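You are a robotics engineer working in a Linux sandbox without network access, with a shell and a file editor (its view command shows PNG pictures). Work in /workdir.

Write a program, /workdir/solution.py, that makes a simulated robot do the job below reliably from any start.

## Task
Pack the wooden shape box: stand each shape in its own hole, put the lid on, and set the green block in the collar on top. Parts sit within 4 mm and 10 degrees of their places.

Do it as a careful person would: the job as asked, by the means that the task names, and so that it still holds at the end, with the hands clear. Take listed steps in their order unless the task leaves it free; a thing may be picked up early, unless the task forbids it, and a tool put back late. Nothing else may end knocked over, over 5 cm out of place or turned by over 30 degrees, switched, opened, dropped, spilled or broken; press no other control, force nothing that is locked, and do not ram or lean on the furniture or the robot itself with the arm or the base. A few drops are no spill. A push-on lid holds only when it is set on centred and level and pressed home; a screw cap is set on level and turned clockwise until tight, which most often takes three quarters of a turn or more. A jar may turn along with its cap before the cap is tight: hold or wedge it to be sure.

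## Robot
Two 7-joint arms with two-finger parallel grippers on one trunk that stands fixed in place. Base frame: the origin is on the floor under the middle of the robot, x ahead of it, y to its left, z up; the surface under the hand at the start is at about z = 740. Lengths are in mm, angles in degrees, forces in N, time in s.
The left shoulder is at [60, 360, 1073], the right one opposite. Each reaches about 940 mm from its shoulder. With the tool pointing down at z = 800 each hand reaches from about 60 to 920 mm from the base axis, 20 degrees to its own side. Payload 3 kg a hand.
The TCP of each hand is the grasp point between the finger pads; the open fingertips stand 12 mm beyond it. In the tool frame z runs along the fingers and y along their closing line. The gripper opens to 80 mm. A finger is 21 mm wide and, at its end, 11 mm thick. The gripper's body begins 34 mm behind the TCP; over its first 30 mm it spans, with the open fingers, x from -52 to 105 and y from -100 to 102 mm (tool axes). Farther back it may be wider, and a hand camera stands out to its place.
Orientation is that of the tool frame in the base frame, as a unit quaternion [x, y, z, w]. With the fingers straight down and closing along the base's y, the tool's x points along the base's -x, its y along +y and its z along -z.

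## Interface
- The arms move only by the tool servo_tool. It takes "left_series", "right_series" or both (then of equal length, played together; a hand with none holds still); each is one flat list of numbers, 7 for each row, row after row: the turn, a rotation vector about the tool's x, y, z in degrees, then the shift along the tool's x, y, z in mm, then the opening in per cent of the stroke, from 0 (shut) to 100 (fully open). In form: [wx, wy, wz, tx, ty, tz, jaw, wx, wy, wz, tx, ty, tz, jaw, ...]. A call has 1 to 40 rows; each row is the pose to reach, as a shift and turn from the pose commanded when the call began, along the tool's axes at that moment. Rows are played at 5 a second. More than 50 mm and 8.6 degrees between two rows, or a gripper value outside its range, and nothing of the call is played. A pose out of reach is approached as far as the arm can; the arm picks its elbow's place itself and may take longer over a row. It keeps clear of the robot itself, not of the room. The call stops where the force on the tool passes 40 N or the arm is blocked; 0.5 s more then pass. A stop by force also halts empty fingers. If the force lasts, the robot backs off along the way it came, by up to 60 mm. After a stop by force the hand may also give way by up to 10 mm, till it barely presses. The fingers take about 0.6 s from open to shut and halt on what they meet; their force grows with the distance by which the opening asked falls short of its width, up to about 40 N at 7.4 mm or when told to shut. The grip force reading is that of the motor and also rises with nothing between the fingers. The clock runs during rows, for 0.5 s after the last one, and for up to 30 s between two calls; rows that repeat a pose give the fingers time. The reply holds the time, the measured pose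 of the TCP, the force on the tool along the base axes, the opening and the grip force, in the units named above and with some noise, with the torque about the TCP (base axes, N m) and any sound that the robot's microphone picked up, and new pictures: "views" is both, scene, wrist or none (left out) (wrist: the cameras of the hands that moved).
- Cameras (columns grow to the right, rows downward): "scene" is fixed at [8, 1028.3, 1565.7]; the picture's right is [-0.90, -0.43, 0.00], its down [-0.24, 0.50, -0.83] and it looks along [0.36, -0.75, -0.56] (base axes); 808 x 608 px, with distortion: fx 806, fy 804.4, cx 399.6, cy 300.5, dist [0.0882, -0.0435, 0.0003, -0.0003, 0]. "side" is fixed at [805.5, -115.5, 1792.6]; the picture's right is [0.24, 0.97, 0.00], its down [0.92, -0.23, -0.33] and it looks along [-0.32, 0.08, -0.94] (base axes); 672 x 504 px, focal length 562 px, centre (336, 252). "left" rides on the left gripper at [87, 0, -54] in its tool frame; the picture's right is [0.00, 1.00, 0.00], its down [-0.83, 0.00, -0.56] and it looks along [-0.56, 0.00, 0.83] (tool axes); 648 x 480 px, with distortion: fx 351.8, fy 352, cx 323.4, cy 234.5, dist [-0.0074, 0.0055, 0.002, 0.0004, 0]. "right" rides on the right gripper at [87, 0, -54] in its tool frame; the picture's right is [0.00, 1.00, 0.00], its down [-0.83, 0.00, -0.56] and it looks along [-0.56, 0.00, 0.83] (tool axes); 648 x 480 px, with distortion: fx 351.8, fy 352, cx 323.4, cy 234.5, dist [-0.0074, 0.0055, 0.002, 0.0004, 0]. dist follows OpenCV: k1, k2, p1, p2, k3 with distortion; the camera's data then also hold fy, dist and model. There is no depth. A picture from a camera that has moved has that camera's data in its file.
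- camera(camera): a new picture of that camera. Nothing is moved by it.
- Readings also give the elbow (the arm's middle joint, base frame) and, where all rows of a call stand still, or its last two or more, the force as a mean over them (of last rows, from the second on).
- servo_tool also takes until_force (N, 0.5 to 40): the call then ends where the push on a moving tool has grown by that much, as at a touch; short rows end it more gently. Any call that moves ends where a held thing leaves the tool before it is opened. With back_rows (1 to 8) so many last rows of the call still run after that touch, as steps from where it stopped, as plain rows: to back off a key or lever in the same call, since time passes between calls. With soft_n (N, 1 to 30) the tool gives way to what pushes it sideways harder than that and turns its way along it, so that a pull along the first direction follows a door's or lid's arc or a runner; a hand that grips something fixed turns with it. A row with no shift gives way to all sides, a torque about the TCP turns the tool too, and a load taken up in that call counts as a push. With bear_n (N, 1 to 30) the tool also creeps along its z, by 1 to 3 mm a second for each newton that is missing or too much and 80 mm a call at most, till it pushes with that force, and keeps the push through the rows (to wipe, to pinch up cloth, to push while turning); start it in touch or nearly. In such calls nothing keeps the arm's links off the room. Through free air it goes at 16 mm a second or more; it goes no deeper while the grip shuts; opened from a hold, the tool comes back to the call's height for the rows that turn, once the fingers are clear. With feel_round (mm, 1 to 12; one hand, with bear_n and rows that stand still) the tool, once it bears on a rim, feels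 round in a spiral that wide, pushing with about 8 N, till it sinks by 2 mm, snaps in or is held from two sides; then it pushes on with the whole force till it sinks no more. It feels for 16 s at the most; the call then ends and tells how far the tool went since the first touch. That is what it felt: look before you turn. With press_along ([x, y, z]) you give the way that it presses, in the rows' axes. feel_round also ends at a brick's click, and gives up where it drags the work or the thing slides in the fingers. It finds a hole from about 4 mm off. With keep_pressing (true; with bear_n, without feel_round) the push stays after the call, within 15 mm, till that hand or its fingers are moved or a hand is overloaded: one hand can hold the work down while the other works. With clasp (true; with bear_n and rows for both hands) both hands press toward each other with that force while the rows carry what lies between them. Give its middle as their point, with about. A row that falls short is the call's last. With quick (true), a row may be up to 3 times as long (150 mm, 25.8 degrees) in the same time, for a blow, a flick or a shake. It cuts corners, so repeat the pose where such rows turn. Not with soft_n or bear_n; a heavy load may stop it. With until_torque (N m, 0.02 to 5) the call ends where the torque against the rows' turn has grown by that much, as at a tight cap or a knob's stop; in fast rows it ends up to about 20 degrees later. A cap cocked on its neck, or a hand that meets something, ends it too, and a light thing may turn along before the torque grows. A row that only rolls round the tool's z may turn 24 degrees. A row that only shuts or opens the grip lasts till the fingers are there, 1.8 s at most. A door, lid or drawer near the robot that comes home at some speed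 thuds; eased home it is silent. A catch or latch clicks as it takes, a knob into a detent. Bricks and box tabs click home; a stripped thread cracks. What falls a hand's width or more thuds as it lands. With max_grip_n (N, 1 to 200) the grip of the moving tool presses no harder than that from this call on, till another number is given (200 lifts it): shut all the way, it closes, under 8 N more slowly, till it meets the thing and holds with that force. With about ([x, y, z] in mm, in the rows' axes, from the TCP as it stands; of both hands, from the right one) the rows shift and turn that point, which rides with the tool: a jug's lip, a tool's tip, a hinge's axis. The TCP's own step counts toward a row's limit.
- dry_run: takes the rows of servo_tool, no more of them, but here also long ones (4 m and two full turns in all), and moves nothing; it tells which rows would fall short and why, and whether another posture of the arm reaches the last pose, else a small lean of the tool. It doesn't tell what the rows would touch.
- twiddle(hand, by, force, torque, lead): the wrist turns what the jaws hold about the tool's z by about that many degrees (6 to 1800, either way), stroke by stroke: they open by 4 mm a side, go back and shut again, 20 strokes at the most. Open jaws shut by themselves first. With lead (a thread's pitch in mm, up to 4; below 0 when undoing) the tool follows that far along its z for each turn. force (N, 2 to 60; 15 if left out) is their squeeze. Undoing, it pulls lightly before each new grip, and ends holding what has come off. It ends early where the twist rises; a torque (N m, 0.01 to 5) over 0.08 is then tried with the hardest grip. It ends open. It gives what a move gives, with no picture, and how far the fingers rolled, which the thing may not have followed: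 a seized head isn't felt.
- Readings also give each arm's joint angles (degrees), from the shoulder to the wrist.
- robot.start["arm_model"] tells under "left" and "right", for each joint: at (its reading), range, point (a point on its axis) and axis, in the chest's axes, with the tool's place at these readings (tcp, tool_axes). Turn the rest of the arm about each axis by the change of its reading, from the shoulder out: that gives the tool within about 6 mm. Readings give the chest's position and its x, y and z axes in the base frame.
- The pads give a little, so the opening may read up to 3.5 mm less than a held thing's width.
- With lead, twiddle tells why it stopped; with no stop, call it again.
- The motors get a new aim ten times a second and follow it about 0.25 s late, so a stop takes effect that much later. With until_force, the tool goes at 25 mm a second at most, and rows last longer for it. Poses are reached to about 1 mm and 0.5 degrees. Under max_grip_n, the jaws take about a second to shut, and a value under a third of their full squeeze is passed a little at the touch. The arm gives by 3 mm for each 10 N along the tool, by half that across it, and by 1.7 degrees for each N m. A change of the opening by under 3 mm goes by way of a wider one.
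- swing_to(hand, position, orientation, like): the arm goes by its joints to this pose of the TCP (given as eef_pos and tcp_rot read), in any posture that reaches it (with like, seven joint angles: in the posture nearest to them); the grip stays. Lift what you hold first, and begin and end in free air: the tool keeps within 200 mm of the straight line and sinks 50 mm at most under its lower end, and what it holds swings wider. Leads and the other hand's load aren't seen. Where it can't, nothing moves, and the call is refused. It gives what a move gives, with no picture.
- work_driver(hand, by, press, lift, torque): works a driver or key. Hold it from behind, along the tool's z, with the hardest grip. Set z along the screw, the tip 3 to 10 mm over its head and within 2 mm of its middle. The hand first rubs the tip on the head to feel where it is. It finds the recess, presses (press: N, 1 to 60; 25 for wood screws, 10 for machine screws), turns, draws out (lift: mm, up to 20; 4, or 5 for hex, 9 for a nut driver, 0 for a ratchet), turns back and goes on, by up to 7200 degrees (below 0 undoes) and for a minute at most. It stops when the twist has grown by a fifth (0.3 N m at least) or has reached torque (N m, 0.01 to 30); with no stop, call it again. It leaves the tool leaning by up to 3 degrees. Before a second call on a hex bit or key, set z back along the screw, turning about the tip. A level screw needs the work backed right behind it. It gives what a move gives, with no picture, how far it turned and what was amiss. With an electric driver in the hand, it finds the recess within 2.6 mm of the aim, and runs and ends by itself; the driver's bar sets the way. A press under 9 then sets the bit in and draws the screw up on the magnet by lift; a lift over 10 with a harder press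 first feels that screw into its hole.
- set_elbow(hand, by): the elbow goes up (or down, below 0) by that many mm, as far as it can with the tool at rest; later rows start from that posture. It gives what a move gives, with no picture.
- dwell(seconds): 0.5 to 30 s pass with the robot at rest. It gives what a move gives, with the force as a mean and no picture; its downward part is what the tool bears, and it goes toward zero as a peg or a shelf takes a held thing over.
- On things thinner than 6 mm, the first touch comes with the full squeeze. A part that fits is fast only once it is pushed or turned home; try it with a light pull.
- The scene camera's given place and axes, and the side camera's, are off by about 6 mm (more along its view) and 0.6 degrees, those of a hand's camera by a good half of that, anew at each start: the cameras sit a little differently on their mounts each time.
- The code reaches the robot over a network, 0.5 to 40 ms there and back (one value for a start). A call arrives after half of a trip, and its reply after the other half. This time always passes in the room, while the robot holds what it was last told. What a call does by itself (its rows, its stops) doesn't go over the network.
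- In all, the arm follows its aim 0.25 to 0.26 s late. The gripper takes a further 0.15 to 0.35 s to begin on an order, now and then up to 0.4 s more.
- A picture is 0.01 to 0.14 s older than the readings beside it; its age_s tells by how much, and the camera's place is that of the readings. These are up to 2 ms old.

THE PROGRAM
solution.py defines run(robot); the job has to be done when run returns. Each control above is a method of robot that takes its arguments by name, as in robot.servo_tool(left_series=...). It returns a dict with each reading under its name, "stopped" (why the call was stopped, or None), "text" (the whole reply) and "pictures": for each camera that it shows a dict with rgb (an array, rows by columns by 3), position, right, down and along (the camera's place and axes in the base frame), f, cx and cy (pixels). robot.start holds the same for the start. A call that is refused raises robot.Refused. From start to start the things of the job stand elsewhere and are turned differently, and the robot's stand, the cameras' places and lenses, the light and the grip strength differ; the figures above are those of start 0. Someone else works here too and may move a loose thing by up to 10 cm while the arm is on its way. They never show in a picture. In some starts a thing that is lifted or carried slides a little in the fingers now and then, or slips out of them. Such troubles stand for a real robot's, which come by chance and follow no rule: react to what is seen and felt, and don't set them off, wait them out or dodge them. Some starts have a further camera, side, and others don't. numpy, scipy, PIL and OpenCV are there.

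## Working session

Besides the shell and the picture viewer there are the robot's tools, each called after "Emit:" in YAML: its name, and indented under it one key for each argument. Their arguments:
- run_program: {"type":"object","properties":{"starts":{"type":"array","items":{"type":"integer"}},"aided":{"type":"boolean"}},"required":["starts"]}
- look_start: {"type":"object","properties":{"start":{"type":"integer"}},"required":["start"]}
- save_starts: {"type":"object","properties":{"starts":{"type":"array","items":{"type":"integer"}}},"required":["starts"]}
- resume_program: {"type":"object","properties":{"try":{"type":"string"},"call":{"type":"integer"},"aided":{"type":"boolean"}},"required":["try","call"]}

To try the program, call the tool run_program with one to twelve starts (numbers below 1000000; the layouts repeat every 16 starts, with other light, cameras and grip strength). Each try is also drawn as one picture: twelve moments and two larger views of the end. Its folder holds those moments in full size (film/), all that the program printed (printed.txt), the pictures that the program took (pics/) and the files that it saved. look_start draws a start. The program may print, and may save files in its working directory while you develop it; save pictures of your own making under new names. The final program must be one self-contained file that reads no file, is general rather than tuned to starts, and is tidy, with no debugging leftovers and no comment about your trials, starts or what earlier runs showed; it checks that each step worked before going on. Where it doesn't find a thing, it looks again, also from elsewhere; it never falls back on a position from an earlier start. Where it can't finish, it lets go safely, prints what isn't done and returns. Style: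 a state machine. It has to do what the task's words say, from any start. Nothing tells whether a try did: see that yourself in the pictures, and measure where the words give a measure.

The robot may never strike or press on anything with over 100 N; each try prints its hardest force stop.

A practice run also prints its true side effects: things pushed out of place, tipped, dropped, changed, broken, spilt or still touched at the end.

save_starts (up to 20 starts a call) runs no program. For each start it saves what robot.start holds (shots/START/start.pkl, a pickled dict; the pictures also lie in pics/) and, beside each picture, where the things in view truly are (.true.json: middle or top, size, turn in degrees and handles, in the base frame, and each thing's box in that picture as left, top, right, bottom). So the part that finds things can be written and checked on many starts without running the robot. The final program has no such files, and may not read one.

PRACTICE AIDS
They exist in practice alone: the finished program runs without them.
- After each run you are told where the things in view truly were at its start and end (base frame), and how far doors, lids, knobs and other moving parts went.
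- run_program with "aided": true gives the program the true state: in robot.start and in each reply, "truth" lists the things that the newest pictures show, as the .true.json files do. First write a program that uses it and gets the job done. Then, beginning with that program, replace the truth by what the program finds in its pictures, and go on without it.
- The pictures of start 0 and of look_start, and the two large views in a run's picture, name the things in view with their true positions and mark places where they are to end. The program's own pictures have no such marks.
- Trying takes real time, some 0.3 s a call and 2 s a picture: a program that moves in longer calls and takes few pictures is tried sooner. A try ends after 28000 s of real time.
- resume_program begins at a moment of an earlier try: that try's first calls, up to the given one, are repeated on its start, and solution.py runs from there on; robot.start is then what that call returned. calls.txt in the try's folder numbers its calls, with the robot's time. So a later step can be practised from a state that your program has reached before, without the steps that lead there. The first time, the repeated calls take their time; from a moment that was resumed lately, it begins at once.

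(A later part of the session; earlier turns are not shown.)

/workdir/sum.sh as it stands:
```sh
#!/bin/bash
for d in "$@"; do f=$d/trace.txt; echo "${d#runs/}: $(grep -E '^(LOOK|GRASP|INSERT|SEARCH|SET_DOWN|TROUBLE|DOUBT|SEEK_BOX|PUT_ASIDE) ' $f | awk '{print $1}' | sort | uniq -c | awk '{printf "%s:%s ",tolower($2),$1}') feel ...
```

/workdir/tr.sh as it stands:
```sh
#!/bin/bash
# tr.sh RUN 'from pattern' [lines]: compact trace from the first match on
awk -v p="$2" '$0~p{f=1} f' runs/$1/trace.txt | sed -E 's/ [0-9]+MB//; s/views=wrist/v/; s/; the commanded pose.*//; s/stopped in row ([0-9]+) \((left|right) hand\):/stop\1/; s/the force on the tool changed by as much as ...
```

Emit:
run_program:
  starts: [127,125,122]
  aided: true

```text
start 127: the program ran to its end; ended at 1436 s after 513 calls; force stops 0; side effects: none; picture: runs/019_start127/film.png
truly, at the start (base frame, mm): square shape middle [759.0, -158.0, 760.0], turned 27.0 degrees; oval shape middle [563.0, -29.0, 760.0], turned 129.0 degrees; hexagon shape middle [487.0, 37.0, 760.0], turned 108.0 degrees; rectangle shape middle [460.0, 171.0, 760.0], turned -110.0 degrees; diamond shape middle [730.0, -25.0, 760.0], turned -39.0 degrees; star shape middle [519.0, -281.0, 760.0], turned -126.0 degrees; parallelogram shape middle [557.0, -138.0, 760.0], turned 42.0 degrees; clover shape middle [647.0, -103.0, 760.0], turned 17.0 degrees; shape box lid middle [698.0, 400.0, 772.0], turned 89.0 degrees; top block middle [851.0, -84.0, 760.0], turned -89.0 degrees; shape box middle [645.0, 125.0, 764.0], turned -90.0 degrees; battery pack middle [760.0, -380.0, 749.0], turned -84.0 degrees; face plate middle [615.0, -465.0, 748.0], turned -89.0 degrees; shape set leaflet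 middle [957.0, 172.0, 873.0], turned -92.0 degrees; rumble motor middle [745.0, -455.0, 751.0], turned -90.0 degrees; tennis ball middle [913.0, -331.0, 777.0], turned 90.0 degrees
truly, at the end (base frame, mm): square shape middle [582.0, 189.0, 790.0], turned -160.0 degrees; oval shape middle [581.0, 125.0, 790.0], turned 179.0 degrees; hexagon shape middle [580.0, 61.0, 790.0], turned 30.0 degrees; rectangle shape middle [645.0, 189.0, 790.0], turned 91.0 degrees; diamond shape middle [645.0, 61.0, 790.0], turned -179.0 degrees; star shape middle [710.0, 189.0, 790.0], turned -90.0 degrees; parallelogram shape middle [709.0, 124.0, 790.0], turned 90.0 degrees; clover shape middle [710.0, 61.0, 790.0], turned -46.0 degrees; shape box lid middle [646.0, 126.0, 802.0], turned 0.0 degrees; top block middle [647.0, 125.0, 840.0], turned 44.0 degrees; face plate middle [615.0, -465.0, 748.0], turned -89.0 degrees
Trouble: dropped
The parallelogram slipped out of the fingers.
Trouble: dropped
The clover slipped out of the fingers.
Trouble: dropped
The rectangle slipped out of the fingers.
Trouble: dropped
The oval slipped out of the fingers.
Trouble: dropped
The lid slipped out of the fingers.
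Trouble: dropped
The green block slipped out of the fingers.
The box is packed.

start 125: the program ran to its end; ended at 1901 s after 578 calls; force stops 0; side effects: none; picture: runs/019_start125/film.png
truly, at the start (base frame, mm): square shape middle [802.0, 258.0, 760.0], turned -68.0 degrees; oval shape middle [795.0, 184.0, 760.0], turned 126.0 degrees; hexagon shape middle [709.0, -191.0, 760.0], turned -100.0 degrees; rectangle shape middle [593.0, 71.0, 760.0], turned 155.0 degrees; diamond shape middle [428.0, 36.0, 760.0], turned -76.0 degrees; star shape middle [540.0, -48.0, 760.0], turned -157.0 degrees; parallelogram shape middle [473.0, -103.0, 760.0], turned -36.0 degrees; clover shape middle [668.0, 25.0, 760.0], turned -141.0 degrees; shape box lid middle [673.0, 542.0, 772.0], turned 90.0 degrees; top block middle [579.0, -136.0, 760.0], turned 58.0 degrees; shape box middle [645.0, 225.0, 764.0], turned -90.0 degrees; face plate middle [615.0, -365.0, 748.0], turned -89.0 degrees
truly, at the end (base frame, mm): square shape middle [581.0, 290.0, 790.0], turned -161.0 degrees; oval shape middle [581.0, 225.0, 790.0], turned -1.0 degrees; hexagon shape middle [581.0, 161.0, 790.0], turned -91.0 degrees; rectangle shape middle [645.0, 289.0, 790.0], turned 90.0 degrees; diamond shape middle [645.0, 161.0, 790.0], turned 2.0 degrees; star shape middle [710.0, 287.0, 790.0], turned -162.0 degrees; parallelogram shape middle [708.0, 225.0, 790.0], turned 90.0 degrees; clover shape middle [699.0, 54.0, 761.0], turned -178.0 degrees; shape box lid middle [673.0, 542.0, 772.0], turned 90.0 degrees; top block middle [579.0, -136.0, 760.0], turned 58.0 degrees; face plate middle [615.0, -365.0, 748.0], turned -89.0 degrees; console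 case middle [648.0, -665.0, 761.0], turned -90.0 degrees
Trouble: dropped
The star slipped out of the fingers.
Trouble: dropped
The clover slipped out of the fingers.
Trouble: dropped
The oval slipped out of the fingers.
Not done: clover, lid, green block not in place.

start 122: the program ran to its end; ended at 814 s after 314 calls; force stops 0; side effects: none; picture: runs/019_start122/film.png
truly, at the start (base frame, mm): square shape middle [736.0, 38.0, 760.0], turned -117.0 degrees; oval shape middle [520.0, 4.0, 760.0], turned 43.0 degrees; hexagon shape middle [618.0, -162.0, 760.0], turned -38.0 degrees; rectangle shape middle [403.0, 10.0, 760.0], turned -124.0 degrees; diamond shape middle [873.0, -17.0, 760.0], turned 37.0 degrees; star shape middle [311.0, -57.0, 760.0], turned -120.0 degrees; parallelogram shape middle [634.0, -39.0, 760.0], turned 179.0 degrees; clover shape middle [723.0, -256.0, 760.0], turned 130.0 degrees; shape box lid middle [459.0, 491.0, 772.0], turned -113.0 degrees; top block middle [805.0, -96.0, 760.0], turned -63.0 degrees; tennis ball middle [837.0, -279.0, 777.0], turned 86.0 degrees; battery pack middle [710.0, -330.0, 749.0], turned -84.0 degrees; odds dish middle [837.0, -279.0, 753.0], turned 86.0 degrees; rumble motor middle [695.0, -405.0, 751.0], turned -90.0 degrees; brass thumb nut middle [750.0, -405.0, 748.0], turned -90.0 degrees; shape box middle [595.0, 175.0, 764.0], turned -90.0 degrees
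truly, at the end (base frame, mm): square shape middle [530.0, 240.0, 790.0], turned 110.0 degrees; oval shape middle [531.0, 174.0, 790.0], turned -1.0 degrees; hexagon shape middle [531.0, 111.0, 790.0], turned 89.0 degrees; rectangle shape middle [596.0, 239.0, 790.0], turned -90.0 degrees; diamond shape middle [595.0, 110.0, 790.0], turned -180.0 degrees; star shape middle [657.0, 239.0, 790.0], turned 126.0 degrees; parallelogram shape middle [660.0, 175.0, 790.0], turned -92.0 degrees; clover shape middle [660.0, 111.0, 790.0], turned -135.0 degrees; shape box lid middle [595.0, 175.0, 802.0], turned -180.0 degrees; top block middle [595.0, 174.0, 840.0], turned 2.0 degrees; face plate middle [565.0, -415.0, 748.0], turned -89.0 degrees; rumble motor middle [695.0, -460.0, 751.0], turned -90.0 degrees; console case middle [598.0, -715.0, 761.0], turned -90.0 degrees; joystick module middle [700.0, -520.0, 758.0], turned -78.0 degrees; rumble motor middle [695.0, -405.0, 751.0], turned -90.0 degrees
Trouble: dropped
The clover slipped out of the fingers.
Trouble: dropped
The rectangle slipped out of the fingers.
Trouble: dropped
The oval slipped out of the fingers.
Trouble: dropped
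The lid slipped out of the fingers.
The box is packed.
```

```bash
cd /workdir && ./sum.sh runs/019*; for r in 125 127; do echo "== $r"; grep -E '^(SEARCH|DOUBT|SET_DOWN|SABOTAGE drop)' runs/019_start$r/trace.txt | awk '{print $1,$2=="drop"?$3:$2}' | uniq -c | awk '{printf "%s%s:%s ",($1>1?$1"x":""),tolower(substr($2,1,4)),$3}'; echo; done; ./tr.sh 019_start125 'drop clover' 900 | awk '/^[A-Z_]+ /{on=($2=="clover")} on' | grep -vE 'seated|holder|^CHOOSE' | sed -E 's/truth \([0-9]+,/T/' | cut -c1-95 | head -32
```

```text
019_start122: grasp:18 insert:10 look:18 search:4 seek_box:1 set_down:4  feel:1 holderF:2 unmapped:0 cal:2 170s 319MB
019_start125: doubt:5 grasp:14 insert:7 look:14 search:8 set_down:2  feel:0 holderF:12 unmapped:0 cal:2 790s 338MB
019_start127: grasp:25 insert:14 look:27 search:16 set_down:4  feel:0 holderF:11 unmapped:0 cal:2 394s 321MB
== 125
sabo:star sear:star sabo:clover sear:clover sabo:oval sear:oval 2xset_:oval doub:oval sear:clover doub:clover sear:clover doub:clover sear:clover doub:clover sear:clover doub:clover sear:clover 
== 127
sabo:parallelogram sear:parallelogram sabo:clover sear:clover sabo:rectangle 2xsear:rectangle sabo:oval sear:oval set_:rectangle sabo:lid sear:lid set_:lid sear:star sear:parallelogram sear:clover sear:rectangle sear:diamond sear:square sear:oval sear:hexagon sear:clover sabo:green sear:green 2xset_:green 
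RECOVER clover 59s
SEARCH clover 59s
  tumbled 0.31 [705.26,65.39,757.04,1.33,90.03]
  located False None T[699,54,761],-178,90)
  tumbled 0 None
  located False None T[699,54,761],-178,90)
  tumbled 0.45 [624.68,-350.9,761.55,138.21,0.12]
  located False None T[699,54,761],-178,90)
  tumbled 0.37 [686.92,56.31,755.2,-176.86,89.78]
  located False None T[699,54,761],-178,90)
  tumbled 0 None
  located False None T[699,54,761],-178,90)
  tumbled 0.37 [705.53,62.97,760.83,148.08,78.66]
  located False None T[699,54,761],-178,90)
  tumbled 0.38 [698.32,64.43,760.61,110.68,84.95]
  located False None T[699,54,761],-178,90)
  tumbled 0 None
  located False None T[699,54,761],-178,90)
  tumbled 0.36 [708.22,59.31,753.9,-179.33,90.08]
  located False None T[699,54,761],-178,90)
  tumbled 0.13 [734.88,-281.55,757.33,-129.5,90.06]
  located False None T[699,54,761],-178,90)
  plan rectangle left packs 3.48 pick [593,71,775,-24,0,0] put [645,289,805,-90,0,-0] w 37.8 50
SEARCH clover 291s
  tumbled 0 None
  located False None T[699,54,761],-178,90)
  tumbled 0.33 [703.74,66,764.47,1.97,91.04]
  located False None T[699,54,761],-178,90)
  tumbled 0.08 [595.35,-132.52,759.26,142.75,0.03]
  located False None T[699,54,761],-178,90)
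  tumbled 0 None
  located False None T[699,54,761],-178,90)
```

```bash
cd /workdir && ls && wc -l src/*.py && ls runs | tail -20
```

```text
build.py
cal.pkl
calL.npy
calR.npy
collect.py
core.py
ex_common.py
glib.py
holdercases.pkl
layouts.pkl
logs.py
mont.py
offl.py
pic.py
pics
replay.py
runs
shots
showlog.py
sm.sh
solution.py
src
src_v011
src_v014
start0
sum.sh
t1.py
t10.py
t11.py
t12.py
t13.py
t14.py
t15.py
t16.py
t17.py
t18.py
t19.py
t2.py
t20.py
t21.py
t22.py
t23.py
t24.py
t25.py
t26.py
t27.py
t28.py
t29.py
t3.py
t30.py
t31.py
t32.py
t33.py
t34.py
t35.py
t4.py
t5.py
t6.py
t7.py
t8.py
t9.py
tr.sh
v
   169 src/a_geometry.py
   183 src/b_things.py
   348 src/c_seeing.py
   229 src/d_finding.py
   148 src/e_moving.py
   240 src/f_planning.py
   656 src/g_job.py
   109 src/z_dev.py
  2082 total
015_start87
015_start90
016_start100
016_start101
016_start104
016_start105
016_start107
016_start109
016_start111
016_start97
017_start114
017_start118
017_start124
018_start115
018_start121
018_start126
018_start127
019_start122
019_start125
019_start127
```

```bash
cd /workdir && cat src/d_finding.py
```

```text
# ---------------------------------------------------------------------------- finding

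def turned_by(pose, angles):
    return [frame(turn("z", angle) @ pose[:3, :3], pose[:3, 3]) for angle in angles]


def track(thing, views, pose, radius, others=(), spread=RESTING):
    """Find a thing again near a pose."""
    step = max(1.5, radius / 8)
    angles = np.degrees(step / thing.radius) * np.arange(-3, 4)
    _, pose = scan(thing, views, turned_by(pose, angles), disc(np.zeros(2), radius, step), step, others)[0]
    return fit(thing, views, pose, spread, others)


def find_board(board, views, attitudes, spots, floor, others=(), in_sight=0.6):
    """Search spots on a floor for a board, of which a view should show so much."""
    anchor = spots.mean(axis=0)
    votes = np.zeros(len(spots))
    for view in views:
        points = apply(frame(attitudes[0]), board.probes) + at_height(spots, floor)[:, None]
        votes += view.read(view.likeness(board.colour) * view.clear, view.project(points)).mean(axis=1)
    spots, nothing = spots[votes > 0.25], Match(np.eye(4), 0.0, 0, 0.0)
    if not len(spots):
        return nothing
    poses = [board.resting(axes, anchor, floor) for axes in attitudes]
    scores = rate(board, views, poses, spots - anchor, 8, most=56)
    matches = []
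    while len(matches) < 14 and not any(match.support > 0.8 for match in matches) and scores.max() > 0:
        attitude, index = np.unravel_index(scores.argmax(), scores.shape)
        start = board.resting(attitudes[attitude], spots[index], floor)
        match = track(board, views, start, 10, others, (15, 15, 4, 0.7, 0.7, 15))
        match.support *= min(1, match.in_sight / in_sight)
        matches.append(match)
        alike = [min(difference(pose, twin)[1] for twin in board.twins(start)) < 50 for pose in poses]
        near = np.linalg.norm(spots - spots[index], axis=1) < (18 if match.in_sight > in_sight else 100)
        scores[np.ix_(alike, near)] = 0
    return max(matches, key=lambda match: match.support * match.points ** 0.3, default=nothing)


def calibrate(eye, views, box):
    """Correct the camera's mount on views of the box; give the box as that hand sees it."""
    pose = box.pose
    for radius in (14, 4):
        edges = []
        for view in views:
            starts = [start for lift in (-radius, 0, radius) for start in turned_by(raised(pose, lift / 2), (-2, 0, 2))]
            _, start = scan(box, [view], starts, disc(np.zeros(2), radius, 2), 2)[0]
            match = fit(box, [view], start, (15, 15, 8, 1, 1, 5))
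            if match.support > 0.6:
                edges.append(find_edges(view, box, match.pose, 2))
        for noise in (4, 0.6):
            pose = adjust(edges, pose, box.pose, (20, 20, 6, 0.7, 0.7, 5), noise, eye=eye)
        for view in views:
            view.prepare()
    return fit(box, views, pose, STANDING, reaches=(2,))


def best_views(views, spot, others, most):
    """The nearest views that show a spot."""
    probes = spot + np.vstack([np.eye(3), -np.eye(3)]) * 14
    good = [view for view in views if view.shows(probes, others).sum() >= 4]
    return sorted(good, key=lambda view: np.linalg.norm(view.camera[:3, 3] - spot))[:most]


def quality(thing, views, match, others=(), in_sight=0.6, credit=0.0):
    """From 0 to 1, how surely a match is the thing.

    The lid is told from the box by its collar. Of a block, so much of the contour should be in sight;
    with credit, its colour matters less.
    """
    if isinstance(thing, Board):
        collar = fit(COLLAR, views, match.pose, (1, 1, 1, 0.1, 0.1, 1), others, (2, 2))
        return match.support * min(1, match.points / 30) * min(1, collar.support / 0.35)
    fill = filling(thing, views, match.pose, others)
    return match.support * min(1, credit + max(0, fill) / 0.45) * min(1, match.in_sight / in_sight)


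def is_open(spot, others):
    """Whether a spot is within the arms' range and not inside one of these things."""
    return (120 < spot[0] < 980 and abs(spot[1]) < 900
            and all(other.distance(spot[None])[0] > other.berth for other in others))


def prominent(block, views, spots, apart=12):
    """Distinct spots, in the order of how much more of the block's colour shows at them than round them."""
    probes = np.vstack([6 * np.eye(3), -6 * np.eye(3), at_height(polygon(12, 44), 0)]) + np.reshape(spots, (-1, 1, 3))
    shown = sum(view.read(view.likeness(block.colour) * view.clear, view.project(probes)) for view in views)
    distinct = []
    for index in np.argsort(1.5 * shown[:, 6:].mean(axis=1) - shown[:, :6].mean(axis=1)):
        if all(np.linalg.norm(spots[index] - known) > apart for known in distinct):
            distinct.append(spots[index])
    return distinct


def block_spots(block, views, floor, others):
    """Places where patches of the block's colour could stand on a floor."""
    spots = []
    for view in views:
        for pixel in view.blobs(block.colour, 14):
            spot = view.on_level(pixel, floor + 21)
            if is_open(spot, others) and view.shows(spot[None], others)[0]:
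                spots.append(spot)
    return prominent(block, views, spots)[:24]


def find_block(block, views, spots, attitudes, floor, others):
    """The best match of a block resting in one of these attitudes near one of the spots."""
    tries = []
    for spot in spots:
        near = best_views(views, spot, others, 3)
        if near:
            poses = [block.resting(axes, spot, floor) for axes in attitudes]
            tries.append((*scan(block, near, poses, disc(np.zeros(2), 15, 2.5), 2.5, others, 40)[0], near))
    best = (0.0, None)
    for _, pose, near in sorted(tries, key=lambda entry: -entry[0])[:3]:
        match = track(block, near, pose, 3, others)
        score = quality(block, near, match, others)
        if score > best[0]:
            best = (score, match.pose)
    return best


def crossings(block, views, floor, others):
    """Places where the sight lines to patches of the block's colour meet."""
    lines = [(view.camera[:3, 3], view.ray(pixel)) for view in views for pixel in view.blobs(block.colour, 10)]
    spots = []
    for (a, u), (b, v) in itertools.combinations(lines, 2):
        if np.linalg.norm(a - b) > 40 and u @ v < 0.985:
            s, t = np.linalg.lstsq(np.column_stack([u, -v]), b - a, rcond=None)[0]
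            spot = (a + s * u + b + t * v) / 2
            if np.linalg.norm(a + s * u - spot) < 7 and floor < spot[2] < floor + 125 and is_open(spot, others):
                spots.append(spot)
    return prominent(block, views, spots)


def find_slanting(lid, views, spot, floor):
    """The best match of the lid near a spot, at any height and slant: first its collar, then the rest."""
    poses = [frame(axes, (*spot[:2], floor + height)) for axes in COLLAR.upright(15) for height in range(0, 81, 8)]
    collars, best = [], None
    for _, pose in scan(COLLAR, views, poses, disc(np.zeros(2), 170, 3), 3, most=32):
        collar = apply(pose, COLLAR_TOP * UP)
        if len(collars) < 3 and all(np.linalg.norm(collar - known) > 20 for known in collars):
            collars.append(collar)
    slants = [turn("z", bearing) @ turn("y", slant) @ turn("z", -bearing) for slant in range(0, 31, 5)
              for bearing in np.linspace(0, 360, 1 + slant, endpoint=False)]
    for collar in collars:
        poses = [frame(slant @ axes, collar - COLLAR_TOP * slant[:, 2]) for slant in slants for axes in lid.upright(4)]
        for _, pose in scan(lid, views, poses, np.zeros((1, 2)), 8, most=60)[:5]:
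            match = fit(lid, views, pose, FREE, reaches=(12, 8, 6, 4, 2.5, 2))
            if best is None or match.support > best.support:
                best = match
        if best.support > 0.7:
            break
    return best


def any_attitude(block):
    """Attitudes spread over all the ways in which a block can lie."""
    slants = np.arange(0, 91 if block.flip is not None else 181, 22.5)
    spins = np.arange(0, 360 / block.symmetry, 15)
    return [turn("z", bearing) @ turn("y", slant) @ turn("z", spin) for slant in slants
            for bearing in np.linspace(0, 360, 1 + round(17 * np.sin(np.radians(slant))), endpoint=False)
            for spin in spins]


def could_lie(block, pose, floor, others):
    """Whether a block at this pose would rest on something without being inside it."""
    hull = apply(pose, block.hull)
    lowest = hull[:, 2].min() - floor
    return (lowest > -4 and is_open(pose[:3, 3], others)
            and (lowest < 20 or any(other.distance(hull).min() < 6 for other in others)))


def settled(block, pose, floor):
    """The nearest pose in which a block lies steadily on the table, the open box or the closed one."""
    starts = at_height(cv2.convexHull(block.prisms[0].outline.astype(np.float32))[:, 0], 0)
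    ends = np.roll(starts, -1, axis=0)
    sides = ends - starts
    steady = (starts * sides).sum(axis=1) * (ends * sides).sum(axis=1) < 0
    faces = np.vstack([UP, -UP, unit(np.cross(sides[steady], UP))]) @ pose[:3, :3].T
    axes = swing(faces[faces[:, 2].argmin()], -UP) @ pose[:3, :3]
    return min((block.resting(axes, pose[:, 3], floor + level) for level in (0, BOX_TOP, BOX_LEDGE + LID_TOP)),
               key=lambda flat: abs(flat[2, 3] - pose[2, 3]))


def find_tumbled(block, views, floor, others):
    """The best match of a block in any attitude and at any height, from several close views."""
    best = (0.0, None)
    for spot in crossings(block, views, floor, others)[:4]:
        near = [view for view in best_views(views, spot, (), 3) if np.linalg.norm(view.camera[:3, 3] - spot) < 330]
        if len(near) < 2 or best[0] > 0.75:
            continue
        poses = [frame(axes, spot) for axes in any_attitude(block)]
        for _, pose in scan(block, near, poses, disc(np.zeros(2), 6, 3), 6, most=36)[:12]:
            free = fit(block, near, pose, FREE, others, reaches=(10, 8, 6, 4, 2.5, 2))
            flat = fit(block, near, settled(block, free.pose, floor), STANDING, others)
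            for match, bonus in ((free, 0), (flat, 0.06)):
                score = quality(block, near, match, others, 0.45) + bonus
                if score > best[0] and could_lie(block, match.pose, floor, others):
                    best = (score, match.pose)
    return best


def find_hold(thing, view, hold, untouched):
    """How surely a thing is seen in the fingers, and its pose in the tool's frame, which was thought to be hold.

    A block that has touched nothing may have slid, but is taken to have tipped only if that fits clearly better.
    """
    axes, start = view.tool[:3, :3], view.tool @ hold

    def attempt(pose, spread=(10, 3, 10, 3, 10, 6), reaches=(12, 8, 5, 3, 2)):
        match = fit(thing, [view], pose, spread, (), reaches, axes)
        return quality(thing, [view], match, (), 0.35, 0.7), match.pose

    score, pose = attempt(start)
    if score < 0.7:
        spins = (-30, -15, 0, 15, 30) if isinstance(thing, Block) else (0,)
        poses = [view.tool @ nudged(hold @ frame(turn("z", spin)), np.array([0, 0, sink, 0, pitch, 0]))
                 for sink in range(-6, 16, 3) for pitch in range(-30, 31, 6) for spin in spins]
        ranked = scan(thing, [view], poses, np.outer(np.arange(-12, 13, 2), axes[:2, 0]), 2.5, most=50)
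        score, pose = max([(score, pose)] + [attempt(found) for _, found in ranked[:4]], key=lambda entry: entry[0])
    if untouched and isinstance(thing, Block):
        change, sunk = inverse(start) @ pose, axes[:, 2] @ (pose - start)[:3, 3]
        slid = abs(sunk) > 2.2
        upright = frame(start[:3, :3] @ turn("z", heading(change[:, 0])), pose[:3, 3] - (not slid) * sunk * axes[:, 2])
        steady = attempt(upright, (3, 3, 2 if slid else 0.1, 0.2, 0.2, 2), (5, 4, 2.5, 2))
        if tilt(change) < 4.5 or tilt(change) < 12 and steady[0] > score - 0.15:
            score, pose = max(score, steady[0]), steady[1]
    return score, inverse(view.tool) @ pose
```

```bash
cd /workdir && cat src/g_job.py
```

```text
# ---------------------------------------------------------------------------- the job

# Where the cameras go to survey the table: hand, the camera's place, pitch.
SURVEY = [("right", (400, -220, 1110), 24), ("right", (580, -200, 1110), 12), ("right", (600, 0, 1110), 12),
          ("left", (430, 440, 1130), 18), ("left", (580, 230, 1110), 12), ("left", (400, 150, 1110), 24)]
WIDER_SURVEY = [("left", (260, 300, 1130), 26), ("left", (600, 480, 1150), 14), ("left", (500, 0, 1130), 18),
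                ("right", (620, 0, 1130), 16), ("right", (260, -100, 1130), 26), ("right", (540, -420, 1150), 14)]
# Ways to look at a spot: twist, pitch, distance.
CALIBRATION = [(-65, 8, 230), (0, 24, 230), (0, -8, 260), (65, 8, 230)]
CLOSE_UP = [(-50, 4, 240), (50, 4, 240), (0, 26, 240)]
INSPECTION = [(-30, 14, 240), (30, 26, 240)]
FROM_AFAR = [(-60, 10, 360), (60, 10, 360), (0, 24, 360)]
MOST_TRIES = 20         # for each thing
MOST_SETBACKS = 3       # with a thing in the hand, before it is put aside
MOST_MISHAPS = 25       # moves that fail, in all
SURE = 0.5              # quality from which a match is believed


class Job:
    """The state machine. Each state is a method that returns the next one.

    survey -> calibrate -> map -> choose -> look -> grasp -> carry -> insert -> release -> choose ...
    Before the lid goes on comes inspect, and at the end come confirm and finish.

    A thing that cannot go straight to its seat goes by way of the table (put_aside, set_down).
    A thing that is not where it was thought to be leads to search, or to seek_box if it is the box;
    a slip or a move that fails leads to recover, and having no move left leads to doubt.
    """

    def __init__(self, robot):
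        self.arms = {side: Arm(robot, side) for side in ("left", "right")}
        self.shapes, self.box, self.lid, self.block, self.leaflet, self.ball = make_things()
        self.blocks = self.shapes + [self.block]
        self.parts = self.shapes + [self.lid, self.block]
        things = self.parts + [self.box, self.leaflet, self.ball]
        self.planner = Planner(list(self.arms.values()), things, self.is_bare)
        self.around = self.planner.around
        self.arm = None             # the arm at work
        self.overview = []          # views of the whole table
        self.mapped = {}            # the parts' poses in those views
        self.packed = set()
        self.postponed = set()      # parts that a search has not turned up
        self.tries = dict.fromkeys(self.parts, 0)
        self.last_seen = {}
        self.inspected = False
        self.thing = self.plan = None
        self.hold = None            # the pose of self.thing in the tool's frame, while it is held
        self.view_above = None      # taken over the goal, before going down
        self.setbacks = 0           # since the thing was picked up

    def run(self):
        state, mishaps = self.survey, 0
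        while state:
            try:
                state = state()
            except Trouble as trouble:
                print("Trouble:", str(trouble).splitlines()[0])
                mishaps += 1
                if mishaps < MOST_MISHAPS:
                    state = self.recover
                else:
                    state = None if state == self.finish else self.finish

    # ---- helpers

    @property
    def floor(self):
        return self.planner.floor

    def holder(self, part):
        return self.lid if part is self.block else self.box

    def seat(self, part):
        return self.holder(part).pose @ part.seat

    def place(self, thing, pose):
        """Note where a thing is, or with None that it is lost."""
        thing.pose = None if pose is None else right_way_up(thing, pose)
        if pose is not None:
            self.last_seen[thing] = pose[:3, 3]

    def place_holder(self, holder, pose):
        """Note where the box or lid is, and with it all that is packed."""
        if holder in self.packed:
            nearest = min(holder.twins(pose), key=lambda twin: difference(twin, holder.pose)[1])
            self.place(self.box, nearest @ inverse(holder.pose) @ self.box.pose)
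        self.place(holder, pose)
        for part in self.packed & set(self.blocks):
            self.place(part, self.seat(part))

    def travel(self, goal, picture=False):
        carried = None if self.hold is None else self.thing
        corners = self.planner.route(self.arm, goal, carried, self.hold)
        return self.arm.follow(self.arm.path(corners, 46 if carried is None else 34), picture, check=True)

    def arms_in_turn(self):
        return sorted(self.arms.values(), key=lambda arm: arm is not self.arm)

    def use(self, arm):
        """Make this the arm at work, with any other one out of its way."""
        for other in self.arms_in_turn():
            if other is not arm and difference(other.pose, other.rest)[0] > 30:
                self.arm = other
                self.travel(other.rest)
        self.arm = arm

    def arm_for(self, spot):
        """The arm at work if it can look at a spot well, else the nearer one."""
        return min(self.arms.values(),
                   key=lambda arm: max(np.linalg.norm((spot - arm.shoulder)[:2]), 720) - 30 * (arm is self.arm))

    def views_from(self, poses):
        """Pictures from those of the poses that can be reached."""
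        views = []
        for pose in poses:
            try:
                views.append(self.travel(pose, picture=True))
            except Trouble as trouble:
                if self.hold is not None:
                    raise
                print("A view is left out:", str(trouble).splitlines()[0])
        return views

    def look_at(self, spot, directions, arm=None):
        self.use(arm or self.arm_for(spot))
        if self.hold is None:
            self.arm.opening = STROKE
        return self.views_from(self.arm.viewpoint(spot, *direction) for direction in directions)

    def look_around(self, stations):
        views = []
        for side, group in itertools.groupby(stations, key=lambda station: station[0]):
            self.use(self.arms[side])
            self.arm.opening = STROKE
            offset = self.arm.eye.given[:3, 3]
            taken = self.views_from(self.arm.within(frame(tool_axes(0, pitch), camera - tool_axes(0, pitch) @ offset),
                                                    270, 700) for _, camera, pitch in group)
            if taken:
                self.arm.eye.balance(taken)
            views += taken
        return views

    def is_bare(self, spot, radius):
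        """Whether the overview shows nothing round a spot but table and known parts."""
        points = at_height(disc(spot, radius, radius / 5), self.floor)
        bare = np.zeros(len(points), bool)
        for view in self.overview[:len(SURVEY)]:
            pixels = view.project(points)
            table = view.read(view.likeness("table"), pixels) > 0.5
            parts = [part.hides(points, view.camera[:3, 3], 8, pose) for part, pose in self.mapped.items()]
            bare |= view.read(view.clear, pixels) & np.any([table, *parts], axis=0)
        return bare.mean() > 0.96

    def find_box(self, views):
        """Search the table for the box with one camera at a time, since the two disagree until calibrated."""
        spots, best = grid(np.arange(280, 900, 8), np.arange(-400, 620, 8)), SURE
        for arm in self.arms_in_turn():
            own = [view for view in views if view.eye is arm.eye]
            match = find_board(self.box, own, self.box.upright(5), spots, self.floor)
            if match.support > best:
                best = match.support
                self.place(self.box, match.pose)
            if best > 0.8:
                break

    def find_lid(self, views):
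        spots = grid(np.arange(200, 950, 8), np.arange(-500, 800, 8))
        spots = spots[np.linalg.norm(spots - self.box.pose[:2, 3], axis=1) > 190]
        match = find_board(self.lid, views, self.lid.upright(4), spots, self.floor, [self.box])
        if match.support > SURE and tilt(match.pose) < 3 and abs(match.pose[2, 3] - self.floor) < 12:
            self.place(self.lid, self.lid.levelled(match.pose, self.floor))

    def find_leaflet(self, views):
        spots = grid(np.arange(self.box.pose[0, 3] + 100, 1000, 8), np.arange(-400, 650, 8))
        attitudes = [turn("z", yaw) @ LEAFLET_STANDING for yaw in sorted(range(-24, 25, 2), key=abs)]
        match = find_board(self.leaflet, views, attitudes, spots, self.floor, self.around(self.leaflet), 0.25)
        if match.support > 0.3:
            self.leaflet.pose = match.pose

    def find_ball(self, views):
        best = 0.3
        for view in views:
            for pixel in view.blobs(self.ball.colour, 1):
                middle = view.on_level(pixel, self.floor + 42)
                cover = view.read(view.likeness(self.ball.colour), view.project(middle + at_height(polygon(12, 22), 0)))
                if cover.mean() > best:
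                    best, self.ball.pose = cover.mean(), frame(place=(*middle[:2], self.floor))

    def find_standing(self, block, views, detail=None, near=None, sure=SURE):
        """Look for a block standing on the table; tell whether it was found."""
        others = self.around(*self.blocks)
        spots = [spot for spot in block_spots(block, views, self.floor, others)
                 if near is None or near(spot)]
        score, pose = find_block(block, detail or views, spots, block.upright(7.5), self.floor, others)
        if score > sure:
            self.place(block, pose)
        return score > sure

    def follow_holder(self, holder, views):
        """Find the box or the lid on it again, where it was or where it may have been moved; tell whether it was."""
        holder.contents = [block for block in self.blocks if block in self.packed and self.holder(block) is holder]
        others = self.around(self.box, *self.packed)
        level = self.floor + (holder is self.lid) * BOX_LEDGE
        pose = holder.levelled(holder.pose, level)
        match = track(holder, views, pose, 4, others, HOLDER)
        if match.support < 0.55 or match.points < 20:
            attitudes = [turn("z", angle) @ pose[:3, :3] for angle in sorted(range(-44, 45, 4), key=abs)]
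            match = find_board(holder, views, attitudes, disc(pose[:, 3], 130, 8), level, others, 0.4)
            if match.support < 0.65 or match.points < 40:
                return False
        self.place_holder(holder, match.pose)
        return True

    def is_seated(self, part, views):
        """Whether the views show a part in its seat; if so, note it there.

        The lid hides the box. It can only lie level at its seat's height if it is on, so the box is where it is.
        """
        seat = self.seat(part)
        radius, slant, sure = (12, 1.8, 0.55) if part is self.lid else (2, 8, 0.42)
        others = self.around(part, self.box, *self.shapes) if part is self.lid else self.around(part)
        match = track(part, views, seat, radius, others, (radius, radius, 2, 1.5, 1.5, 4))
        off = inverse(seat) @ match.pose
        if (quality(part, views, match, others, 0.3, 0.65) < sure or np.linalg.norm(off[:2, 3]) > 2 * radius
                or not -6 < off[2, 3] < 3.5 or tilt(off) > slant):
            return False
        self.packed.add(part)
        self.place(part, seat)
        if part is self.lid:
            self.place_holder(part, match.pose)
        return True

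    def lose(self, part):
        self.packed.discard(part)
        self.place(part, None)
        self.inspected = self.inspected and part is self.block

    def measure_hold(self, view, untouched=True):
        """See how the thing sits in the fingers; tell whether it is still there."""
        if self.arm.width > 10:
            score, hold = find_hold(self.thing, view, self.hold, untouched)
            if score > 0.4:
                self.hold = hold
            self.thing.pose = view.tool @ self.hold
        return self.arm.width > 10

    def stage(self):
        """The parts whose turn it is."""
        for parts in (self.shapes, [self.lid], [self.block]):
            if not self.packed.issuperset(parts):
                return [part for part in parts if part not in self.packed]
        return []

    # ---- states

    def survey(self):
        """Look over the table and find the box."""
        for stations in (SURVEY, WIDER_SURVEY):
            self.overview += self.look_around(stations)
            self.find_box(self.overview)
            if self.box.pose is not None:
                self.find_leaflet(self.overview)
                return self.calibrate
        print("The box is nowhere to be seen.")
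        return self.finish

    def calibrate(self):
        """Find out, on the box, how each camera really sits on its hand."""
        heights = []
        for arm in self.arms_in_turn():
            for enough in (0.8, 0.7, 0.5):
                views = self.look_at(apply(self.box.pose, BOX_TOP * UP), CALIBRATION, arm)
                match = calibrate(arm.eye, views, self.box) if views else None
                if match and match.support > enough:
                    self.place(self.box, match.pose)
                    heights.append(match.pose[2, 3])
                    self.overview += views
                    break
                arm.eye.mount = arm.eye.given
                self.find_box(views[-2:])
        self.planner.floor = np.mean(heights or TABLE)
        for view in self.overview:
            view.prepare()
        return self.map

    def map(self):
        """Find everything else."""
        wide = self.overview[:len(SURVEY)]
        self.find_lid(wide)
        self.find_leaflet(wide)
        self.find_ball(wide)
        for block in self.blocks:
            self.find_standing(block, wide, self.overview, sure=0.45)
        self.mapped = {part: part.pose for part in self.parts if part.pose is not None}
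        return self.choose

    def choose(self):
        """Decide which thing to move next, and how."""
        due = self.stage()
        if not due:
            return self.confirm
        for part in self.parts:
            if part.pose is None and part not in self.postponed and self.tries[part] < MOST_TRIES:
                self.thing = part
                return self.search
        due = [part for part in due if self.tries[part] < MOST_TRIES]
        known = [part for part in due if part.pose is not None]
        if known == [self.lid] and not self.inspected and not self.lid_on_box():
            return self.inspect
        self.plan = self.easiest_move(known) or self.clearing_move(known)
        if self.plan:
            self.thing = self.plan.thing
            return self.look
        return self.doubt if due else self.finish

    def doubt(self):
        """Nothing can be moved: forget where one of the parts that are due was seen, and search for it anew."""
        self.thing = min(self.stage(), key=self.tries.get)
        self.tries[self.thing] += 3
< truncated lines 320-348 >
...                and self.planner.is_in_the_way(other, part, self.seat(part))):
                return self.next_move(other)
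        return None

    def look(self):
        """Look at the thing from above its grasp, and plan again with what is seen."""
        thing, grasp = self.thing, self.plan.grasp
        self.tries[thing] += 1
        for _ in range(4):
            self.use(grasp.arm)
            self.arm.opening = max(grasp.opening, 48)
            view = self.travel(raised(grasp.tool, LOOK_HEIGHT + 15 * (thing is self.lid)), picture=True)
            if not self.follow_thing(view):
                self.planner.failures.append((grasp.arm, grasp.tool))
                self.lose(thing)
                return self.search
            self.follow_neighbours(view)
            self.plan = self.next_move(thing)
            if self.plan is None:
                return self.choose
            grasp, before = self.plan.grasp, grasp
            if grasp.arm is before.arm and np.all(np.less(difference(grasp.tool, before.tool), (15, 12))):
                return self.grasp
        return self.grasp if grasp.arm is self.arm else self.choose

    def follow_thing(self, view):
        """Find the thing at hand in a close view, where it was or near there."""
        thing, others = self.thing, self.around(self.thing)
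        if thing is self.lid and self.lid_on_box():
            others = []
        match = track(thing, [view], thing.pose, 9, others)
        if isinstance(thing, Block) and quality(thing, [view], match, others) < 0.75:
            poses = turned_by(thing.pose, range(0, 360 // thing.symmetry if tilt(thing.pose) < 5 else 360, 8))
            _, start = scan(thing, [view], poses, disc(np.zeros(2), 24, 3), 3, most=40)[0]
            match = max(match, track(thing, [view], start, 3, others),
                        key=lambda found: quality(thing, [view], found, others))
        if quality(thing, [view], match, others) > SURE:
            self.place(thing, match.pose)
            return True
        before = thing.pose[:3, 3]
        return isinstance(thing, Block) and self.find_standing(
            thing, [view], near=lambda spot: np.linalg.norm(spot - before) < 130, sure=0.65)

    def follow_neighbours(self, view):
        """Correct the loose blocks round the thing at hand, and notice any that were put there."""
        middle = self.thing.pose[:3, 3]
        for block in self.blocks:
            if block is self.thing or block in self.packed or block.pose is None:
                continue
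            others, before = self.around(block), block.pose[:3, 3]
            if np.linalg.norm(before - middle) < 240:
                match = track(block, [view], block.pose, 6, others)
                if quality(block, [view], match, others) > SURE:
                    self.place(block, match.pose)
                else:
                    self.find_standing(block, [view], sure=0.72, near=lambda spot: (
                        np.linalg.norm(spot - middle) < 120 and np.linalg.norm(spot - before) < 125))

    def grasp(self):
        """Go down round the thing, shut the fingers and lift it."""
        arm, thing, grasp = self.arm, self.thing, self.plan.grasp
        hold = inverse(grasp.tool) @ thing.pose
        arm.opening = grasp.opening
        view = arm.go(raised(grasp.tool, 30), picture=True)
        others = [] if thing is self.lid else self.around(thing)
        match = track(thing, [view], thing.pose, 5, others)
        if quality(thing, [view], match, others) > 0.4 and difference(match.pose, thing.pose)[1] < 8:
            self.place(thing, match.pose)
        elif match.in_sight > 0.45:
            self.planner.failures.append((arm, grasp.tool))
            return self.look if self.tries[thing] < MOST_TRIES else self.choose
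        tool = thing.pose @ inverse(hold)
        arm.feel([raised(tool, arm.pose[2, 3] - tool[2, 3]), tool], 6)
        if arm.pose[2, 3] - tool[2, 3] > 4:
            self.planner.failures.append((arm, tool))
            arm.go(raised(arm.pose, 60))
            return self.choose
        if abs((inverse(tool) @ arm.pose)[1, 3]) > 2:
            arm.feel([raised(tool, arm.pose[2, 3] - tool[2, 3])], 6)
        arm.grip(0)
        if not thing.thinnest - 4 < arm.width < grasp.width + 3:
            self.planner.failures.append((arm, tool))
            arm.grip(grasp.opening)
            arm.go(raised(arm.pose, 60))
            return self.choose
        self.hold = inverse(arm.pose) @ thing.pose
        self.hold[1, 3] = hold[1, 3]
        self.setbacks = 0
        view = arm.follow(arm.path([raised(arm.pose, 15), raised(arm.pose, LOOK_HEIGHT)], 22), picture=True)
        return self.carry if self.measure_hold(view) else self.recover

    def carry(self):
        """Take the thing over its goal."""
        arm, thing, plan = self.arm, self.thing, self.plan
        if plan.packs:
            goals = thing.twins(self.seat(thing))
        else:
            goals = [thing.resting(plan.goal[:3, :3] @ turn("z", spin), plan.goal[:, 3], self.floor)
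                     for spin in (0, 12, -12, 24, -24)]
        _, goal = self.planner.placing(arm, thing, self.hold, arm.width, goals if self.setbacks < MOST_SETBACKS else [])
        if goal is None:
            return self.put_aside
        plan.goal = goal
        view = self.travel(raised(goal, 58 if plan.packs else 30) @ inverse(self.hold), picture=True)
        if not self.measure_hold(view):
            return self.recover
        if not plan.packs:
            return self.set_down
        if thing is not self.lid and not self.follow_holder(self.holder(thing), [view]):
            return self.seek_box
        self.view_above = view
        return self.insert if difference(self.seat(thing), goal)[0] < 8 else self.carry

    def seek_box(self):
        """The box is not under the thing in the hand: look for it from higher up."""
        holder = self.holder(self.thing)
        self.setbacks += 1
        views = self.look_at(apply(holder.pose, BOX_TOP * UP), FROM_AFAR, self.arm)
        for view in views:
            view.cover(apply(self.hold, self.thing.corners))
        self.follow_holder(holder, views)
        return self.carry

    def put_aside(self):
        """Choose a place on the table for a thing that cannot go where it was meant to."""
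        thing = self.thing
        self.planner.failures.append((self.arm, self.plan.grasp.tool))
        self.inspected = self.inspected and thing is self.block
        axis = thing.pose[:3, 2]
        level = swing(axis, axis * (1, 1, 0) + 1e-6) @ thing.pose[:3, :3]
        spots = self.planner.free_spots(thing)
        for attitude in (np.eye(3), turn("x", 180), level):
            goals = [goal for spot in spots for goal in self.planner.on_table(thing, attitude, spot)]
            _, goal = self.planner.placing(self.arm, thing, self.hold, self.arm.width, goals)
            if goal is not None:
                self.plan.goal, self.plan.packs, self.setbacks = goal, False, 0
                return self.carry
        return self.finish

    def insert(self):
        """Lower the thing into its seat, feeling for the opening if it lands on the rim.

        A block that stops more than halfway in has slid in the fingers, and is home or sinks home when let go.
        """
        arm, thing = self.arm, self.thing
        depth = COLLAR_TOP - LID_TOP if thing is self.block else BOX_TOP - BOX_LEDGE

        def goal():
            return min(thing.twins(self.seat(thing)), key=lambda pose: difference(pose, self.plan.goal)[1])

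        def left():
            return (arm.pose @ self.hold - goal())[2, 3]

        for attempt in range(3):
            view = arm.go(raised(goal(), depth + 8) @ inverse(self.hold), picture=True, pace=14)
            if not self.measure_hold(view, untouched=attempt == 0):
                return self.recover
            if thing is not self.lid:
                self.follow_holder(self.holder(thing), [view, self.view_above])
            tool = goal() @ inverse(self.hold)
            if difference(goal(), self.plan.goal)[0] > 14:
                break
            arm.feel([raised(tool, max(left(), depth + 4)), raised(tool, -4)], 5)
            if left() > 2.5 and arm.width > 10:
                arm.feel([raised(arm.pose, -left() - 4)], 9)
            if left() > depth - 3 and arm.width > 10:
                arm.play([arm.pose] * 3, bear_n=8, feel_round=4)
                if depth - 3 > left() > 2.5:
                    arm.feel([raised(arm.pose, -left() - 4)], 6)
            if arm.width < 10:
                return self.recover
            if left() < (3.5 if thing is self.lid else depth / 2):
                return self.release
            arm.go(raised(arm.pose, max(depth + 5 - left(), 4)), pace=10)
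        self.planner.failures.append((arm, tool))
        self.setbacks += MOST_SETBACKS if thing is self.lid else 1
        return self.carry

    def set_down(self):
        """Lower the thing until it stands on the table."""
        tool = self.plan.goal @ inverse(self.hold)
        self.arm.feel([raised(tool, self.arm.pose[2, 3] - tool[2, 3]), raised(tool, -8)], 4)
        return self.release

    def release(self):
        """Let go, lift the hand and see how the thing stands."""
        arm, thing = self.arm, self.thing
        self.place(thing, self.plan.goal if tilt(self.plan.goal) < 5 else settled(thing, self.plan.goal, self.floor))
        self.hold = None
        arm.grip(arm.width + RELEASE + 1)
        arm.go(raised(arm.pose, 24), pace=12)
        arm.opening = STROKE
        view = arm.go(raised(arm.pose, 56 + 40 * (thing is self.lid)), picture=True, pace=35)
        if self.plan.packs:
            if thing is not self.lid:
                self.follow_holder(self.holder(thing), [view])
            done = self.is_seated(thing, [view])
        else:
            done = self.follow_thing(view)
        if not done:
            self.lose(thing)
        return self.choose

    def recover(self):
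        """After a move that failed or a thing that slipped out: back off, and go on from what is so."""
        arm, thing = self.arm, self.thing
        if self.hold is not None and arm.width < 10:
            print(f"The {thing.name} slipped out of the fingers.")
            self.place(thing, arm.pose @ self.hold)
            self.lose(thing)
            self.hold = None
        elif self.plan is not None:
            aim = self.plan.grasp.tool if self.hold is None else self.plan.goal @ inverse(self.hold)
            self.planner.failures.append((arm, aim))
        arm.play(arm.path([arm.within(raised(arm.pose, 50 if arm.pose[2, 3] < self.floor + 200 else 0), 280, 700)], 20))
        if self.hold is not None:
            self.setbacks += 1
            return self.carry
        return self.choose if self.last_seen.keys() - {self.box} else self.survey

    def search(self):
        """Look for a lost thing until it is found or there is nowhere else to look."""
        thing = self.thing
        self.tries[thing] += 1
        self.postponed.add(thing)
        if any(self.locate(thing, views) for views in self.search_views(thing)):
            self.postponed.discard(thing)
        return self.choose

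    def search_views(self, thing):
        """Sets of views, taken as they are asked for: of where a thing was last, then of the whole table."""
        if thing in self.last_seen:
            spot = np.append(self.last_seen[thing][:2], self.floor + 30)
            if thing is not self.lid:
                yield self.look_at(spot, CLOSE_UP)
            yield from self.with_close_ups(thing, self.look_at(spot, FROM_AFAR))
        for stations in (SURVEY, WIDER_SURVEY):
            yield from self.with_close_ups(thing, self.look_around(stations))

    def with_close_ups(self, thing, views):
        """These views, then close ones of the places where they show the colour of a block."""
        yield views
        if views and thing is not self.lid:
            others = self.around(*self.blocks)
            spots = block_spots(thing, views, self.floor, others) + crossings(thing, views, self.floor, others)
            for spot in prominent(thing, views, spots, 60)[:2]:
                yield self.look_at(spot, CLOSE_UP)

    def locate(self, thing, views):
        """Find a lost thing in these views, however it lies; tell whether it was found."""
        if not views:
            return False
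        if self.lid not in self.packed:
            self.follow_holder(self.box, views)
        elif thing is self.block:
            self.follow_holder(self.lid, views)
        if thing in self.stage() and self.is_seated(thing, views):
            return True
        if thing is self.lid:
            self.find_lid(views)
            if thing.pose is None and thing in self.last_seen:
                match = find_slanting(thing, views, self.last_seen[thing], self.floor)
                if quality(thing, views, match) > SURE and match.in_sight > 0.5:
                    self.place(thing, match.pose)
            return thing.pose is not None
        if self.find_standing(thing, views, sure=0.68):
            return True
        score, pose = find_tumbled(thing, views, self.floor, self.around())
        if score > SURE:
            self.place(thing, pose)
        return score > SURE or self.find_standing(thing, views)

    def inspect(self):
        """Before the lid goes on, see that every shape stands in its hole."""
        plan = self.planner.direct(self.lid, self.seat(self.lid))
        views = self.look_at(apply(self.box.pose, BOX_TOP * UP), INSPECTION, plan and plan.grasp.arm)
        if not self.follow_holder(self.box, views):
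            self.follow_holder(self.box, self.look_at(self.box.pose[:3, 3], FROM_AFAR, self.arm))
        self.inspected = True
        for shape in self.shapes:
            if not self.is_seated(shape, views):
                self.lose(shape)
        return self.choose

    def confirm(self):
        """See that the lid and the green block are still in their places."""
        views = self.look_at(apply(self.lid.pose, COLLAR_TOP * UP), [(0, 16, 240)])
        self.follow_holder(self.lid, views)
        for part in (self.lid, self.block):
            if not self.is_seated(part, views):
                self.lose(part)
                return self.choose
        return self.finish

    def finish(self):
        """Let go of anything still held, move the hands clear and say what is not done."""
        if self.hold is not None:
            self.hold = None
            self.arm.feel([raised(self.arm.pose, -140)], 4)
            self.arm.grip(self.arm.width + RELEASE)
            self.arm.go(raised(self.arm.pose, 90))
        self.use(None)


def run(robot):
    job = Job(robot)
    job.run()
    missing = [part.name for part in job.parts if part not in job.packed]
    print("Not done: " + ", ".join(missing) + " not in place." if missing else "The box is packed.")
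```

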